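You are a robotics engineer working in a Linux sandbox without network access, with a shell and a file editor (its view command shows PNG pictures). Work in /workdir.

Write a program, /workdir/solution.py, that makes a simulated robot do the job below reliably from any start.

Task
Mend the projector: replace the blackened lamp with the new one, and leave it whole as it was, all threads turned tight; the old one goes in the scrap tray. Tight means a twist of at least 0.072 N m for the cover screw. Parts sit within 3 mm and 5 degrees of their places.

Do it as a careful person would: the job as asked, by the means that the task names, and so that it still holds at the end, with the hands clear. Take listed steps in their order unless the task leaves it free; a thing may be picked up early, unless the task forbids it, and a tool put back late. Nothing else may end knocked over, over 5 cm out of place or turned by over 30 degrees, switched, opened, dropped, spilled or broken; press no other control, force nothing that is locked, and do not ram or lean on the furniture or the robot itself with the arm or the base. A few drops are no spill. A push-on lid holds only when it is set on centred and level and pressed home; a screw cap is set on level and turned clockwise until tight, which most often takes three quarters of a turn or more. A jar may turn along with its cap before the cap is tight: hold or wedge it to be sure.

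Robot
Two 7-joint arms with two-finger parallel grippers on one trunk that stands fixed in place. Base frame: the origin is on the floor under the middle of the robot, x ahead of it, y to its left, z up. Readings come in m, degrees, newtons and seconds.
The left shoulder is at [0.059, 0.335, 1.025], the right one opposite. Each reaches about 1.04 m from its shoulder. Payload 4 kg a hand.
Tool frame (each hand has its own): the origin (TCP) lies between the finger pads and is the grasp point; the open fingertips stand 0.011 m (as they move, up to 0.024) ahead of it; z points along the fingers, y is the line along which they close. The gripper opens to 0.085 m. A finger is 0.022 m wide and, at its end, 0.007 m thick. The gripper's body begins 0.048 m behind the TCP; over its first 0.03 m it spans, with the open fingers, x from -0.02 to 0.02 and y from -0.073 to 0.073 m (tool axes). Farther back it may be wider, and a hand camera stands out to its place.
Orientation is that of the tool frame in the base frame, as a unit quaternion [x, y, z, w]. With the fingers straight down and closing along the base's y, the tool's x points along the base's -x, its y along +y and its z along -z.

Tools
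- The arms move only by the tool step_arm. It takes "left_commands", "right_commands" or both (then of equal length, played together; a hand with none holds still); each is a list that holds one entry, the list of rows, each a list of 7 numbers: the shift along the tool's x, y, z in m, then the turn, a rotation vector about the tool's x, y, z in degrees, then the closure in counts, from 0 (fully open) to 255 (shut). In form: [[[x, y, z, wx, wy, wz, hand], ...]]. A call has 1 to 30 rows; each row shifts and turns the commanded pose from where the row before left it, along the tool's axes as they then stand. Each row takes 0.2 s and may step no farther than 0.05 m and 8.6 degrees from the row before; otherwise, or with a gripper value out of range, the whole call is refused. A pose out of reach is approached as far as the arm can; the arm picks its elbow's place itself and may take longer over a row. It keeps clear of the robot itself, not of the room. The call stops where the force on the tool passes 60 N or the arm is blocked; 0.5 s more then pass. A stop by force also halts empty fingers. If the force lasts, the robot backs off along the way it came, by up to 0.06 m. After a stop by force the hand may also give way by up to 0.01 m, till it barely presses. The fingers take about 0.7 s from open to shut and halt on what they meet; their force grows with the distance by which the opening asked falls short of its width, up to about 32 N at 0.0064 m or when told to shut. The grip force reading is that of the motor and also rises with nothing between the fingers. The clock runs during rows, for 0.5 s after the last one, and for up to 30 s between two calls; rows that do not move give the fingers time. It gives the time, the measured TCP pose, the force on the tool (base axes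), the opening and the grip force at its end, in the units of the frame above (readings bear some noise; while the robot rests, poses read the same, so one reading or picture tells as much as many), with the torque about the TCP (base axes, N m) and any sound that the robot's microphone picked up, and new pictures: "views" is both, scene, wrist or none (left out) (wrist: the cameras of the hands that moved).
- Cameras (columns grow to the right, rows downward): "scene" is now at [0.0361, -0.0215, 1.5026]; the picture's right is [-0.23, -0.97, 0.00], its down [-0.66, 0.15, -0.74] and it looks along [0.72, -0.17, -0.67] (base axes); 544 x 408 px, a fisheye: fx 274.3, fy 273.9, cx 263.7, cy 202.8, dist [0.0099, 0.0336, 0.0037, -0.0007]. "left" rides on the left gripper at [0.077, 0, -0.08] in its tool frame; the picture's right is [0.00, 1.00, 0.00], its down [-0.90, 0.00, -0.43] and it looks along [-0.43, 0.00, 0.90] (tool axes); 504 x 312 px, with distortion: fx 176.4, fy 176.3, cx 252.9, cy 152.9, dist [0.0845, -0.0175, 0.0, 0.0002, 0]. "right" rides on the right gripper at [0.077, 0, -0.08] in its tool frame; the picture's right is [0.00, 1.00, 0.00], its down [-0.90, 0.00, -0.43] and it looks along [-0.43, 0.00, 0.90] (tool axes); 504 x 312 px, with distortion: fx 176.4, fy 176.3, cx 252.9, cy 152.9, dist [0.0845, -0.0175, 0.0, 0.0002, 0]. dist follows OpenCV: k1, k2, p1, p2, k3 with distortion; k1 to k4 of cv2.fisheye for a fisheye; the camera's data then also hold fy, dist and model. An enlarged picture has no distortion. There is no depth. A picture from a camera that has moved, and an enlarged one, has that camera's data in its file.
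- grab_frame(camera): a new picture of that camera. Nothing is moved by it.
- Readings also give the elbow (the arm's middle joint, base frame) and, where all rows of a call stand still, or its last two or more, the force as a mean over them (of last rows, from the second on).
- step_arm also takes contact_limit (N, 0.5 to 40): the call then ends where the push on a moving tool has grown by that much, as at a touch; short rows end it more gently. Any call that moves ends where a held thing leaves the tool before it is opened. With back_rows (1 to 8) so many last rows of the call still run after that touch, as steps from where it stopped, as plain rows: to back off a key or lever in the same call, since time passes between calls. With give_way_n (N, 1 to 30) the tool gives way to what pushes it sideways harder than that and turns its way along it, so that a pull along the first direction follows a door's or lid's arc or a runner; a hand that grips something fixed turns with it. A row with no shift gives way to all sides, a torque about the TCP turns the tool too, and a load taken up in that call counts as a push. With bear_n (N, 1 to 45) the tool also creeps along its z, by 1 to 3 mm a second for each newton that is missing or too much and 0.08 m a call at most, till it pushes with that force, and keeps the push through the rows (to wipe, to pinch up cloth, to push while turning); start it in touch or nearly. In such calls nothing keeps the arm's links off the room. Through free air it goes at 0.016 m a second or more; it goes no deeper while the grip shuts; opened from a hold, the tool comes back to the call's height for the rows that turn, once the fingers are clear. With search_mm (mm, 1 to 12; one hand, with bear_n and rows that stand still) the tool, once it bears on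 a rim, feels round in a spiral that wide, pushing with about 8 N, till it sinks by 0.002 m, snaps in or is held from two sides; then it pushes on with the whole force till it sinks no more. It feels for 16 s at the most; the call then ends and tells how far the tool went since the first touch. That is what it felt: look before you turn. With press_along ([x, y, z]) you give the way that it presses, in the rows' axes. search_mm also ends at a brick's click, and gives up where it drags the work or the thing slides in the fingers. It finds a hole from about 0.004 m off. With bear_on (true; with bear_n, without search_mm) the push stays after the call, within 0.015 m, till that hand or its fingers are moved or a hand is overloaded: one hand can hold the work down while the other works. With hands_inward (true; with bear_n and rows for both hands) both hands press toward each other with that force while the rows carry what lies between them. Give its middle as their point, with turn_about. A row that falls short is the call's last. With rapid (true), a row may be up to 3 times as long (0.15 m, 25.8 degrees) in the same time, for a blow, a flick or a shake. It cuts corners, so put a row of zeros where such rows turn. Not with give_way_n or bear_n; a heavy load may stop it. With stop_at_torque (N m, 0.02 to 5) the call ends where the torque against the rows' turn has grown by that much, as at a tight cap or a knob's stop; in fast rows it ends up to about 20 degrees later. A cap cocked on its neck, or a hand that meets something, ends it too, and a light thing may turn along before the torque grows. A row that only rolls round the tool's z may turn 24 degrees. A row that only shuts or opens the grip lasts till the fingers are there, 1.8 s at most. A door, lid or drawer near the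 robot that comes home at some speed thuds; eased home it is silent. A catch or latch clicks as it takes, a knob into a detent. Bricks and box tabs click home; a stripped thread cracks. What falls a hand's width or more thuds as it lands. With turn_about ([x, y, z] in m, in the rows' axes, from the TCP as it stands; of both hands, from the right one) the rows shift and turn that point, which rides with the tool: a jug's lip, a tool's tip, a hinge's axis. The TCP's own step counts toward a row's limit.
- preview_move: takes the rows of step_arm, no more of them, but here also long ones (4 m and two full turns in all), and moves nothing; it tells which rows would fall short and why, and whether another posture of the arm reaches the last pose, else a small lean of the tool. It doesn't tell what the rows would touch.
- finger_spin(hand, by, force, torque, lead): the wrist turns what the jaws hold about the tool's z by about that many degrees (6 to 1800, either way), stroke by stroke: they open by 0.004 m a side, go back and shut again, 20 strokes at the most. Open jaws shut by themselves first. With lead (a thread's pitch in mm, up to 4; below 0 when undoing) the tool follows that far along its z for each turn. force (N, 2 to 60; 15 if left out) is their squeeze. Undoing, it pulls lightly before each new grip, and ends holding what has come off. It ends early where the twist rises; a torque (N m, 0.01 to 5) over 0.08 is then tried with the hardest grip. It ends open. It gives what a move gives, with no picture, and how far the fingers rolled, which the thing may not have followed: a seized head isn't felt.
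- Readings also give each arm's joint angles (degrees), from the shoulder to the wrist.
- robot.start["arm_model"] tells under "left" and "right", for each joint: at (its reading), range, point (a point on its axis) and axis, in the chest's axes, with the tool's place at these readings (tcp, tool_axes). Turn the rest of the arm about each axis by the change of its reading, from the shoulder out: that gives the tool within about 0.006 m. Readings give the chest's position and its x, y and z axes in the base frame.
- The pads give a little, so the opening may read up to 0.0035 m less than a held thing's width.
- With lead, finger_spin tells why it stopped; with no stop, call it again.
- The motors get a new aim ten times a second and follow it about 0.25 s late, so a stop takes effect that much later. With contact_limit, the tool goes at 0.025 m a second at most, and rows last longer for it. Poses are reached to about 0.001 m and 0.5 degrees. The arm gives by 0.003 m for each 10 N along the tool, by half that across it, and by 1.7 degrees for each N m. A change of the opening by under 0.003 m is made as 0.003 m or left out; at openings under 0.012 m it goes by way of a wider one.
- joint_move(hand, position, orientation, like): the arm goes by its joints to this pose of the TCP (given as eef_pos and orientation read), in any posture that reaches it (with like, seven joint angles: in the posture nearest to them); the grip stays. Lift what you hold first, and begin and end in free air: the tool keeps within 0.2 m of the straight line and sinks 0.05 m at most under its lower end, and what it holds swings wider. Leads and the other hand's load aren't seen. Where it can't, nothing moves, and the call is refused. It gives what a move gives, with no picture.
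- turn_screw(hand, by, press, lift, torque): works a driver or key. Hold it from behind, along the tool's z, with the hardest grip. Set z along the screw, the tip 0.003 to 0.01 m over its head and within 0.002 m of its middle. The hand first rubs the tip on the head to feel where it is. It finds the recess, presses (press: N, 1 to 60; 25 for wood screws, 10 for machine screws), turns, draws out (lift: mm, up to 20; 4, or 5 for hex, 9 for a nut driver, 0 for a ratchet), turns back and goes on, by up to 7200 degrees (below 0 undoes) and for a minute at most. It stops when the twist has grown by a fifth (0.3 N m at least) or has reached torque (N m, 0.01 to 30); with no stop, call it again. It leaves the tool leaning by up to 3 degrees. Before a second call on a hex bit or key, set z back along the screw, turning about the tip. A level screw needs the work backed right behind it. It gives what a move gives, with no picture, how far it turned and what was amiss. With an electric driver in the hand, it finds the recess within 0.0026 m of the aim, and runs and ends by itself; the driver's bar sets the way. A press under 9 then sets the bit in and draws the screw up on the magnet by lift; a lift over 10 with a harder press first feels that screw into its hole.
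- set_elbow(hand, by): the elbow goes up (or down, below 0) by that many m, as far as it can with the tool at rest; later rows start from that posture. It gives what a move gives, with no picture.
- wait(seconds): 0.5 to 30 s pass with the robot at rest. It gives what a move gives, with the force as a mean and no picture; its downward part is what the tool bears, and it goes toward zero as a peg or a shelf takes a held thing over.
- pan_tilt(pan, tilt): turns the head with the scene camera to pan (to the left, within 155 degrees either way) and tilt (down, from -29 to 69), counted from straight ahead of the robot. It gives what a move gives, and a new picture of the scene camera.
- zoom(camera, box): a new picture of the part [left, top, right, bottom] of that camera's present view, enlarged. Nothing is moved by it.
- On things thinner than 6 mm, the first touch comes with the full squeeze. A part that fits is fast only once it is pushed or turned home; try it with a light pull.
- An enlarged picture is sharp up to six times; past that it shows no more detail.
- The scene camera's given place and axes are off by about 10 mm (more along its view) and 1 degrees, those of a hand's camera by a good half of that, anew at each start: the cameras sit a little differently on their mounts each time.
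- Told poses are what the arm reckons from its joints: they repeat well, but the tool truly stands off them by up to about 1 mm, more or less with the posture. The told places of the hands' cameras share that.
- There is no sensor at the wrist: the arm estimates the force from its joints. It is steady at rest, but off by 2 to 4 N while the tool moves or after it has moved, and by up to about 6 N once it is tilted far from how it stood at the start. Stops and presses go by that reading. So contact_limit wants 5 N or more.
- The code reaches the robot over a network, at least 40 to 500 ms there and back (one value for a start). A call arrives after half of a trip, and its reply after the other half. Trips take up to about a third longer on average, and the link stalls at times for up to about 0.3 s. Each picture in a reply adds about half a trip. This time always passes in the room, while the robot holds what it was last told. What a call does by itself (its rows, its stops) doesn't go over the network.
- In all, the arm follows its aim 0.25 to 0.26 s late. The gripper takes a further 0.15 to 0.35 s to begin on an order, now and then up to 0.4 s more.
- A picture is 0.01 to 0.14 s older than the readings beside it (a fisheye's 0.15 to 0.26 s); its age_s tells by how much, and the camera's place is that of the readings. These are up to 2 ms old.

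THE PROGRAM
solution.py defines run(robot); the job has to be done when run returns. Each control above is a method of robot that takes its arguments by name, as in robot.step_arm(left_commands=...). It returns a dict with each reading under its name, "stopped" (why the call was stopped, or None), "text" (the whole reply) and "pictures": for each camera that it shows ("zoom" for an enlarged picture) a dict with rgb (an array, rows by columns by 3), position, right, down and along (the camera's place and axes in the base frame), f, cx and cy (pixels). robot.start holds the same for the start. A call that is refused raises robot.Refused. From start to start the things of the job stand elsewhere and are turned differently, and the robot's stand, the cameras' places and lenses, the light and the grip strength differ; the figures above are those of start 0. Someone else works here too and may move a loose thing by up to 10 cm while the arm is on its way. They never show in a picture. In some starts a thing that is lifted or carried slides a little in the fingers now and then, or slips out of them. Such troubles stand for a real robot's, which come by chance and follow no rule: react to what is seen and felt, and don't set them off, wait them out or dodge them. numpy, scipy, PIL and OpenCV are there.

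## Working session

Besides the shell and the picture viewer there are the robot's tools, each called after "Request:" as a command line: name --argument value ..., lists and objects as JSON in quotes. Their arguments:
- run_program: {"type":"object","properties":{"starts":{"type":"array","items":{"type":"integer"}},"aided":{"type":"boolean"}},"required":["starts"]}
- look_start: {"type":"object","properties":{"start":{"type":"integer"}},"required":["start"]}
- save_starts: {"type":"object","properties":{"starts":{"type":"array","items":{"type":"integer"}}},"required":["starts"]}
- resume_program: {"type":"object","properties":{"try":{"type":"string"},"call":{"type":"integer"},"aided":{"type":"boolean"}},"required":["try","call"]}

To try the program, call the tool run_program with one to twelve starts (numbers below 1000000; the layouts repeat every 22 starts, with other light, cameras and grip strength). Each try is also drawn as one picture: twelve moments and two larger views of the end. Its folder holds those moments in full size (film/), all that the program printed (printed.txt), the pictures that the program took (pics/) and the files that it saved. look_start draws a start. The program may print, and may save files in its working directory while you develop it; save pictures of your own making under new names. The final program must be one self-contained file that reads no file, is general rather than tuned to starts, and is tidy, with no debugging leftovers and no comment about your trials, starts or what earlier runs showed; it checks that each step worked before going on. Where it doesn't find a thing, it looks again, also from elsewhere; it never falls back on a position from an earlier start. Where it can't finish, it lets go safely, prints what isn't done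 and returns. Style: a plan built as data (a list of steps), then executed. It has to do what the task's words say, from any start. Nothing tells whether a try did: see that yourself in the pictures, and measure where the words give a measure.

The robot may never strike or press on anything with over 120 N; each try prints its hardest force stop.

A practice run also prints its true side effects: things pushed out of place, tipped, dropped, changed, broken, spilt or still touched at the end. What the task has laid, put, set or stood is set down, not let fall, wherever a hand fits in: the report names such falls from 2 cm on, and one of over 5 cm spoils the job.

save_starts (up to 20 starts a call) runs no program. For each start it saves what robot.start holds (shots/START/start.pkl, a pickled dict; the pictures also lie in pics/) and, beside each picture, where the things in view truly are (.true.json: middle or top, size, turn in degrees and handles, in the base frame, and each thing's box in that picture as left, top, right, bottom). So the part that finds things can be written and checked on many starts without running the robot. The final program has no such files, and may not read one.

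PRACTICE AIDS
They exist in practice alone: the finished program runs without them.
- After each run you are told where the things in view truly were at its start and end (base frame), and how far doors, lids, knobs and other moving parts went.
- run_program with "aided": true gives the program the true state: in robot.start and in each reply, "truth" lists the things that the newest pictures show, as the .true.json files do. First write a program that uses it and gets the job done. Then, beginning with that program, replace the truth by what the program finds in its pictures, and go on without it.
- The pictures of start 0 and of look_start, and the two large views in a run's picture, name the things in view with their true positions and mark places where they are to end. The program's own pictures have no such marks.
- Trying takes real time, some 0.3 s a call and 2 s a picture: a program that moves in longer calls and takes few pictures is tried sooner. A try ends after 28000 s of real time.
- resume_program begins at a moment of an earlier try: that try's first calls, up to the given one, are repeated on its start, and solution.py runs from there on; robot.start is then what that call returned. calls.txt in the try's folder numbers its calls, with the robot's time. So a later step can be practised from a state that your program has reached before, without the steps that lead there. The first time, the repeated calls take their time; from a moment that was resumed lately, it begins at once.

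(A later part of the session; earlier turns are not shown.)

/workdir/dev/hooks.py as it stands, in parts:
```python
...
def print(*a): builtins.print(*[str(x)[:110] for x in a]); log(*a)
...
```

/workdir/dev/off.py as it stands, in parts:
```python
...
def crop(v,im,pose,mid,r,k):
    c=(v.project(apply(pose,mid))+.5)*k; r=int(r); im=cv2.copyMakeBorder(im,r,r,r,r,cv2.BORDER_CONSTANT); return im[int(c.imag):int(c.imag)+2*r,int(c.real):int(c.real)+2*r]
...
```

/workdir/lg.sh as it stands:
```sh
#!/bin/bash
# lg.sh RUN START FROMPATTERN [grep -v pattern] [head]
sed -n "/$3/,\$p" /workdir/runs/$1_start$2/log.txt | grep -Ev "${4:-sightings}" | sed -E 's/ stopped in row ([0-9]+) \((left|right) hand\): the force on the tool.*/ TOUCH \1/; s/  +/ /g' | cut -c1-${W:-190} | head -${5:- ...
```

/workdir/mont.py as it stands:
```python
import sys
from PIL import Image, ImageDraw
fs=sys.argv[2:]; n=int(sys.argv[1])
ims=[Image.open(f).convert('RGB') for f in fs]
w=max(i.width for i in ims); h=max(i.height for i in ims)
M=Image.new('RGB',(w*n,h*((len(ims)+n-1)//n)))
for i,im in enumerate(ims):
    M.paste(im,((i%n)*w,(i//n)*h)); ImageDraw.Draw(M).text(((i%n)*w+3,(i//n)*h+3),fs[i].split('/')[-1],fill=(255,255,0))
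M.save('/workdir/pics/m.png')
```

View /workdir/pics/m.png

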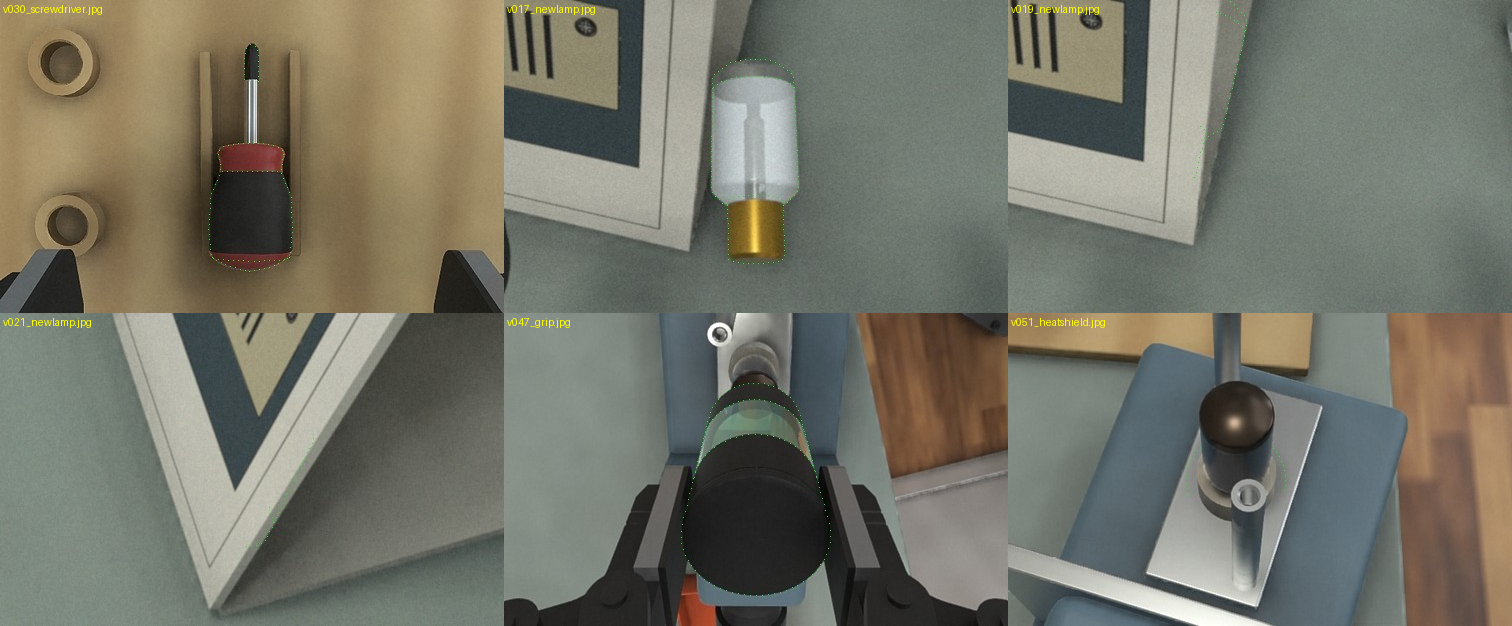

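```bash
cd /workdir; ls runs/044_start2/film | tr '\n' ' '; ls runs/044_start2/; cat runs/044_start2/printed.txt | head; python3 - <<'EOF'
from PIL import Image
import glob
fs=sorted(glob.glob('/workdir/runs/044_start2/film/*'))[6:10]
M=Image.new('RGB',(1400,400))
for i,f in enumerate(fs):
    im=Image.open(f); print(f,im.size); w,h=im.size; M.paste(im.crop((int(w*.45),int(h*.25),int(w*.8),int(h*.75))).resize((350,400)),(350*i,0))
M.save('/workdir/pics/m.png')
EOF
```

```text
00_0s.png 01_15s.png 02_43s.png 03_48s.png 04_63s.png 05_78s.png 06_94s.png 07_102s.png 08_127s.png 09_136s.png 10_155s.png 11_159s.png calls.txt
film
film.png
log.txt
pics
printed.txt
snap_00_c0.pkl
snap_01_c9.pkl
snap_02_c61.pkl
snap_02_c80.pkl
snap_02_c94.pkl
snap_02_c97.pkl
snap_trouble_c76.pkl
snap_trouble_c92.pkl
snap_trouble_c97.pkl
snap_trouble_c99.pkl
solution.py
v001_wide.jpg
v001_wide.pkl
v002_wide.jpg
v002_wide.pkl
v003_projector.jpg
v003_projector.pkl
v004_projector.jpg
v004_projector.pkl
v005_head.jpg
v005_head.pkl
v006_wide.jpg
v006_wide.pkl
v007_wide.jpg
v007_wide.pkl
v008_scraptray.jpg
v008_scraptray.pkl
v009_scraptray.jpg
v009_scraptray.pkl
v010_wide.jpg
v010_wide.pkl
v011_screwdriver.jpg
v011_screwdriver.pkl
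v012_screwdriver.jpg
v012_screwdriver.pkl
v013_wide.jpg
v013_wide.pkl
v014_newlamp.jpg
v014_newlamp.pkl
v015_newlamp.jpg
v015_newlamp.pkl
v016_spots.jpg
v016_spots.pkl
v017_newlamp.jpg
v017_newlamp.pkl
v018_spots.jpg
v018_spots.pkl
v019_newlamp.jpg
v019_newlamp.pkl
v020_newlamp.jpg
v020_newlamp.pkl
v021_newlamp.jpg
v021_newlamp.pkl
v022_spots.jpg
v022_spots.pkl
v023_spots.jpg
v023_spots.pkl
Could not stand the new lamp within reach: no hand can take the new lamp to its place.
Not done: stand the new lamp within reach; break the cover screws loose; undo the first screw; undo the second
/workdir/runs/044_start2/film/06_94s.png (640, 400)
/workdir/runs/044_start2/film/07_102s.png (640, 400)
/workdir/runs/044_start2/film/08_127s.png (640, 400)
/workdir/runs/044_start2/film/09_136s.png (640, 400)
```

View /workdir/pics/m.png

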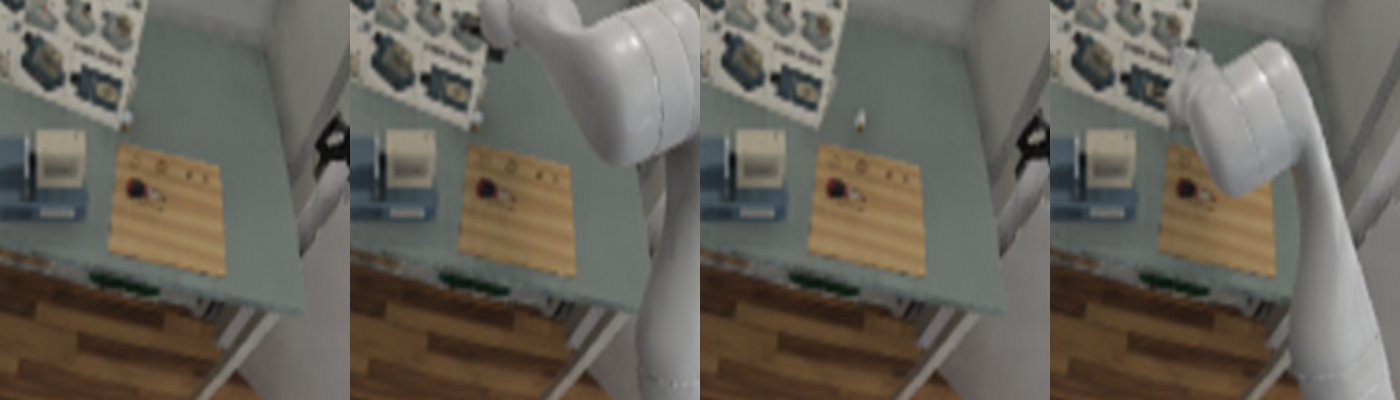

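```bash
cd /workdir; W=180 ./lg.sh 044 13 'STEP 4' 'sightings|plan|ELBOW' 26; echo; grep -E "STEP|examine.*projector" runs/044_start6/log.txt | sed -E 's/ +/ /g; s/ examine//; s/projector v[0-9]+ score//; s/ d 0.[0-9]+//; s/tilt.*//; s/real.*//' | awk '/STEP/{print $1,$2,$3,$4; n=0; next} {n++; print "   ",$0}' | cut -c1-110 | sed -n '1,200p' | awk '{k=$NF; if ($0 ~ /STEP/ || k!=last) print; last=k}' | head -50
```

```text
 374 c205 STEP 4 undo the first screw real 408
 379 c209 examine left projector v041 score 0.98 [0.7139 0.0833 0.8065] d 0.23 err [-0.5 0.3 -0.7] yaw -76.9/-77.0 tilt 0.0/0
 387 c212 left 19 {'contact_limit': 6} [0.7225, 0.0691, 0.9087] F [-0.1, -0.4, 2.3] T -0.08 w 0.0 g 19.3 j [22, 60, 1, 34, -1, 80, 1] TOUCH 18
 394 c216 left 19 {'contact_limit': 6} [0.7339, 0.0519, 0.912] F [-0.2, -0.1, 1.6] T 0.02 w 0.0 g 18.5 j [22, 64, 1, 23, -1, 86, 1] TOUCH 16
 421 c232 left 19 {'contact_limit': 6} [0.7347, 0.0525, 0.9119] F [0.2, 0.8, 1.1] T 0.0 w 0.0 g 23.4 j [27, 66, 27, 22, -26, 88, 6] TOUCH 14
 425 c235 spin 0 1 7 height -0.1 hold False seated 3.3
 425 c236 examine left projector v042 score 0.98 [0.7147 0.0826 0.807 ] d 0.23 err [ 0.3 -0.5 -0.2] yaw -76.9/-77.0 tilt 0.0/0
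 433 c239 left 19 {'contact_limit': 6} [0.7227, 0.0683, 0.9086] F [0.5, 0.6, 2.2] T -0.04 w 0.0 g 19.0 j [28, 60, 27, 35, -24, 81, 10] TOUCH 19
 461 c256 left 19 {'contact_limit': 6} [0.7358, 0.0512, 0.9122] F [1.5, -0.4, 1.5] T 0.01 w 0.0 g 18.9 j [27, 65, 26, 22, -24, 88, 6] TOUCH 15
 465 c259 spin 0 1 8 height 0.3 hold False seated 3.3
 465 c260 examine left projector v043 score 0.98 [0.7145 0.0824 0.8073] d 0.23 err [ 0.2 -0.7 0.1] yaw -77.0/-77.0 tilt 0.0/0
 473 c263 left 19 {'contact_limit': 6} [0.7233, 0.0682, 0.9087] F [0.1, -0.3, 1.3] T 0.03 w 0.0 g 18.8 j [28, 60, 26, 34, -23, 82, 9] TOUCH 18
 500 c280 left 19 {'contact_limit': 6} [0.7352, 0.0512, 0.9119] F [0.0, -1.0, 0.2] T 0.01 w 0.0 g 19.0 j [26, 66, 23, 21, -22, 88, 5] TOUCH 16
 504 c283 spin 0 1 7 height -0.1 hold False seated 3.3
 504 c284 examine left projector v044 score 0.98 [0.7147 0.0824 0.8074] d 0.23 err [ 0.3 -0.6 0.2] yaw -77.0/-77.0 tilt 0.0/0
 512 c287 left 19 {'contact_limit': 6} [0.7228, 0.0684, 0.9089] F [-0.8, -0.2, 1.5] T -0.08 w 0.0 g 18.7 j [28, 60, 23, 35, -20, 81, 8] TOUCH 19
 540 c304 left 19 {'contact_limit': 6} [0.7355, 0.0513, 0.9118] F [-1.4, 0.7, 2.0] T -0.16 w 0.0 g 18.7 j [27, 66, 28, 22, -26, 89, 6] TOUCH 15
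 544 c307 spin 0 1 8 height -0.4 hold False seated 3.3
 544 c307 TROUBLE the screw does not come up ['undo_screw']
 548 c309 STEP 4 undo the first screw real 531
 550 c312 examine left projector v045 score 0.98 [0.7144 0.0825 0.8071] d 0.23 err [ 0. -0.5 -0.1] yaw -76.9/-77.0 tilt 0.0/0
 558 c315 left 19 {'contact_limit': 6} [0.723, 0.0684, 0.9086] F [-0.1, 0.3, 3.5] T -0.02 w 0.0 g 19.3 j [28, 61, 27, 34, -24, 82, 9] TOUCH 18
 587 c332 left 19 {'contact_limit': 6} [0.7346, 0.0515, 0.912] F [-1.0, -2.2, 1.9] T 0.06 w 0.0 g 19.4 j [28, 65, 29, 23, -27, 88, 6] TOUCH 16
 592 c335 spin 0 1 7 height 0.1 hold False seated 3.3
 592 c336 examine left projector v046 score 0.98 [0.7143 0.0822 0.8072] d 0.23 err [ 0. -0.8 -0. ] yaw -77.1/-77.0 tilt 0.0/0
 600 c339 left 19 {'contact_limit': 6} [0.7222, 0.0688, 0.9085] F [-1.2, -0.2, 1.1] T 0.02 w 0.0 g 18.8 j [29, 61, 28, 34, -26, 82, 10] TOUCH 18

0 c0 STEP 0
12 c9 STEP 1
     38 c21 left  0.97 [0.6699 0.0835 0.8063] err [ 0.2 -0.1 -0.9] yaw -116.3/-116.0 
     38 c22 left  0.98 [0.6698 0.0837 0.8061] err [ 0.1 0.1 -1.1] yaw -116.2/-116.0 
85 c61 STEP 2
85 c61 STEP 3
     91 c65 right  0.98 [0.6716 0.083 0.8071] err [ 2. -0.7 -0.1] yaw -116.3/-116.0 
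     192 c130 right  0.98 [0.6708 0.0828 0.8063] err [ 1.3 -0.9 -0.9] yaw -116.4/-116.0 
268 c164 STEP 3
273 c166 STEP 3
     321 c191 right  0.98 [0.6711 0.0837 0.8074] err [1.4 0.1 0.2] yaw -116.2/-116.0 
     326 c196 right  0.98 [0.6711 0.0835 0.8072] err [ 1.4 -0.1 -0. ] yaw -116.3/-116.0 
326 c197 STEP 4
     336 c202 left  0.98 [0.6698 0.0844 0.8077] err [-0.1 0.8 0.5] yaw -116.1/-116.0 
460 c253 STEP 5
     466 c258 left  0.98 [0.6694 0.0836 0.8075] err [-0.2 -0.1 0.3] yaw -116.4/-116.0 
589 c309 STEP 6
     605 c317 left  0.97 [0.6695 0.0829 0.8077] err [-0.2 -0.8 0.5] yaw -116.3/-116.0 
650 c345 STEP 7
     667 c352 left  0.87 [0.6691 0.0842 0.8081] err [-1.2 0.8 0.9] yaw -115.6/-116.0 
708 c380 STEP 8
     717 c384 left  0.83 [0.6702 0.0846 0.8073] err [0.1 1.1 0.1] yaw -115.8/-116.0 
761 c413 STEP 9
     794 c432 right  0.69 [0.6706 0.0835 0.8072] err [ 0.3 0.1 -0. ] yaw -115.6/-116.0 
     818 c447 right  0.88 [0.6706 0.0834 0.8071] err [ 0.4 -0. -0.1] yaw -115.7/-116.0 
818 c448 STEP 10
     852 c468 left  0.90 [0.6696 0.0845 0.8053] err [-0.9 1.2 -1.9] yaw -115.5/-116.0 
     875 c483 left  0.93 [0.6696 0.0846 0.8089] err [-0.4 1.1 1.7] yaw -115.9/-116.0 
875 c484 STEP 11
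     905 c503 left  0.95 [0.6695 0.0854 0.8005] err [ 0.1 1.6 -6.7] yaw -116.6/-116.0 
943 c517 STEP 11
     946 c521 left  0.79 [0.6612 0.0883 0.8069] err [-1.6 0.6 -0.3] yaw -118.3/-119.0 
     987 c537 left  0.97 [0.6573 0.0861 0.8076] err [-1.4 0.3 0.4] yaw -120.7/-121.0 
987 c538 STEP 12
     993 c542 left  0.97 [0.6578 0.0867 0.8079] err [-0.9 1. 0.7] yaw -120.6/-121.0 
     1119 c595 left  0.98 [0.6576 0.0865 0.8078] err [-0.9 0.6 0.6] yaw -120.8/-121.0 
     1124 c600 left  0.98 [0.6575 0.0866 0.8078] err [-1.2 0.8 0.6] yaw -120.6/-121.0 
     1170 c626 left  0.98 [0.6573 0.0865 0.8077] err [-1.2 0.6 0.5] yaw -120.8/-121.0 
1170 c627 STEP 13
     1175 c631 left  0.98 [0.6573 0.0867 0.8075] err [-1.2 0.8 0.3] yaw -120.9/-121.0 
     1289 c683 left  0.98 [0.6573 0.0868 0.8072] err [-1.2 0.9 0. ] yaw -120.8/-121.0 
     1294 c688 left  0.98 [0.6571 0.0867 0.8077] err [-1.3 0.8 0.5] yaw -120.9/-121.0 
     1410 c754 left  0.98 [0.6573 0.087 0.8072] err [-1.1 1. -0. ] yaw -121.0/-121.0 
     1458 c783 left  0.98 [0.6574 0.0865 0.8072] err [-1.1 0.6 0. ] yaw -120.9/-121.0 
1458 c784 STEP 14
     1462 c788 left  0.98 [0.6575 0.0865 0.8076] err [-1. 0.5 0.4] yaw -120.9/-121.0 
     1518 c820 right  0.98 [0.6585 0.0847 0.8064] err [ 0.2 -1.4 -0.8] yaw -121.1/-121.0 
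     1556 c838 right  0.98 [0.658 0.0848 0.8066] err [-0.4 -1.2 -0.6] yaw -121.0/-121.0 
1620 c865 STEP 14
     1747 c944 right  0.99 [0.6591 0.085 0.8072] err [ 0.7 -0.9 0. ] yaw -121.0/-121.0 
```

```bash
cd /workdir; W=190 ./lg.sh 044 6 'c484 STEP 11' 'sightings|ELBOW' 22; grep -E "spin " runs/044_start{6,10,16,1}/log.txt | cut -d' ' -f1- | sed -E 's/runs.044_//; s/.log.txt//; s/ +/ /g' | tr '\n' ';'; ls runs/044_start13/film | tr '\n' ' '; R=runs/044_start6; python3 mont.py 3 $(grep -E "c50[0-9] .*(examine|grip)|c51[0-9] .*(examine|grip)|c49[0-9] .*(examine|grip)" $R/log.txt | grep -oE "v[0-9]{3}" | while read v; do ls $R/${v}_*.jpg; done | tail -6)
```

```text
 875 c484 STEP 11 put the cover back real 882
 875 c484 plan cover cost 0.3 left [0.5815 0.5427 0.8076] tilt 0 posture [ 0.57 47.851 52.77 41.958]
 883 c488 examine left cover v071 score 0.98 [0.5813 0.5431 0.7456] d 0.24 err [-0.7 0.1 0.4] yaw -116.3/-116.0 tilt 0.0/0
 898 c498 taken cover w 0.054 g 44.7 j [-15.1, 41.8, 13.5, 74.6, -9.9, 64.6, -33.9]
 898 c499 grip cover v072 sc 0.98 moved [-0.3 0.4 0.2] turn [ 0. -0. 0.1] w 0.054 new err [-0.9 -0.3 0.4] yaw -116.4/-116.0 tilt 0.1/0
 898 c499 plan projector cost 0.3 left [0.6697 0.0846 0.8716] tilt 0 posture [ 0.677 57.077 76.48 86.391]
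 905 c503 examine left projector v073 score 0.95 [0.6695 0.0854 0.8005] d 0.24 err [ 0.1 1.6 -6.7] yaw -116.6/-116.0 tilt 0.0/0
 907 c505 grip cover v074 sc 0.97 moved [ 0.2 -0. -0. ] turn [0. 0.1 0. ] w 0.054 new err [-0.6 -0.2 0.1] yaw -116.7/-117.0 tilt 0.4/0
 920 c512 left 30 {'contact_limit': 6} [0.669, 0.085, 0.8716] F [-1.3, 1.5, 1.3] T -0.05 w 0.054 g 44.1 j [26, 56, 12, 48, -10, 76, -80] TOUCH 13
 920 c512 touched [-0.5 -0.6 8.3] left [0.669 0.085 0.8716] tilt 0 posture [ 0.676 56.772 75.96 85.294]
 920 c513 grip cover v075 sc 0.97 moved [-0.9 0.1 -0.1] turn [-0.1 -0.9 -0. ] w 0.054 new err [-0.2 -0.4 0.7] yaw -116.7/-117.0 tilt 1.0/1
 938 c514 left 3 {'search_mm': 4, 'bear_n': 10.4} [0.667, 0.0853, 0.8691] F [5.4, -6.5, 7.4] T -0.18 w 0.054 g 44.5 j [26, 56, 12, 49, -10, 75, -80] the left tool went since the first touch:
 938 c515 grip cover v076 sc 0.96 moved [ 0.5 -0. -1.1] turn [-0. 1. 0.2] w 0.054 new err [-0.3 -0.1 0.4] yaw -117.3/-117.0 tilt 0.2/0
 938 c515 TROUBLE the cover does not go into its seat ['fit_part', 'carry', 'put', 'push_home']
 943 c517 STEP 11 put the cover back real 969
 943 c517 taken cover w 0.054 g 44.1 j [24.7, 53.7, 12.1, 33.0, -9.6, 94.4, -81.3]
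 943 c518 grip cover v077 sc 0.97 moved [-0. 0. -0.] turn [-0.1 -0.2 0. ] w 0.054 new err [-0.8 0.5 1.3] yaw -117.0/-117.0 tilt 0.6/0
 943 c518 plan projector cost 0.3 left [0.6698 0.0856 0.8621] tilt 0 posture [ 0.675 57.565 75.364 85.797]
 946 c521 examine left projector v078 score 0.79 [0.6612 0.0883 0.8069] d 0.23 err [-1.6 0.6 -0.3] yaw -118.3/-119.0 tilt 0.0/0
 948 c523 grip cover v079 sc 0.97 moved [-0. 0. 0.] turn [-0. -0. -0.] w 0.054 new err [-0.2 -0. 0.7] yaw -117.9/-118.0 tilt 0.4/0
 962 c530 left 30 {'contact_limit': 6} [0.6621, 0.0884, 0.8719] F [0.2, 0.4, 0.5] T -0.13 w 0.054 g 44.6 j [26, 55, 11, 50, -10, 75, -79] TOUCH 16
 962 c530 touched [ 0.2 -0.1 3.5] left [0.6621 0.0884 0.8719] tilt 0 posture [ 0.671 55.966 75.687 84.023]
start6: 460 c253 spin 0 1 7 height 3.2 hold True seated 4.1;start6: 589 c309 spin 1 1 7 height 3.3 hold True seated 3.7;start6: 1114 c590 spin 0 -1 7 height -0.1 hold True seated 4.1;start6: 1164 c621 spin 0 -1 1 height 0.0 hold True seated 4.1;start6: 1286 c679 spin 1 -1 7 height 0.1 hold False seated 3.7;start6: 1333 c712 spin 1 -1 1 height 0.3 hold False seated 3.7;start6: 1401 c745 spin 1 -1 3 height 0.2 hold True seated 3.7;start6: 1452 c778 spin 1 -1 1 height 0.6 hold True seated 3.7;start10: 683 c378 spin 0 1 7 height 3.1 hold True seated 4.1;start10: 802 c433 spin 1 1 7 height 3.0 hold True seated 4.2;start10: 1252 c693 spin 0 -1 7 height 0.3 hold True seated 4.1;start10: 1304 c725 spin 0 -1 1 height 0.1 hold True seated 4.1;start10: 1425 c782 spin 1 -1 7 height -0.5 hold True seated 4.2;start10: 1478 c815 spin 1 -1 1 height -0.2 hold True seated 4.2;start10: 1552 c853 spin 1 -1 3 height -0.2 hold True seated 4.2;start10: 1607 c886 spin 1 -1 1 height -0.2 hold False seated 4.2;start10: 1647 c911 spin 1 -1 3 height -0.4 hold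 False seated 4.2;start10: 1701 c944 spin 1 -1 1 height -0.2 hold True seated 4.2;start16: 479 c266 spin 0 1 7 height 3.0 hold True seated 4.0;start16: 598 c321 spin 1 1 7 height 3.5 hold True seated 3.9;start16: 1097 c608 spin 0 -1 7 height 0.0 hold True seated 4.0;start16: 1150 c641 spin 0 -1 1 height -0.1 hold True seated 4.0;start16: 1273 c699 spin 1 -1 7 height 0.2 hold True seated 3.9;start16: 1324 c732 spin 1 -1 1 height 0.2 hold True seated 3.9;start16: 1399 c773 spin 1 -1 3 height 0.4 hold True seated 3.9;start16: 1450 c806 spin 1 -1 1 height 0.3 hold False seated 3.9;start16: 1518 c839 spin 1 -1 3 height 0.1 hold True seated 3.9;start16: 1571 c872 spin 1 -1 1 height 0.2 hold True seated 3.9;start1: 410 c225 spin 0 1 7 height 2.9 hold True seated 3.8;start1: 530 c280 spin 1 1 7 height 3.1 hold True seated 4.0;00_0s.png 01_45s.png 02_88s.png 03_119s.png 04_168s.png 05_243s.png 06_383s.png 07_529s.png 08_652s.png 09_768s.png 10_945s.png 11_1056s.png 
```

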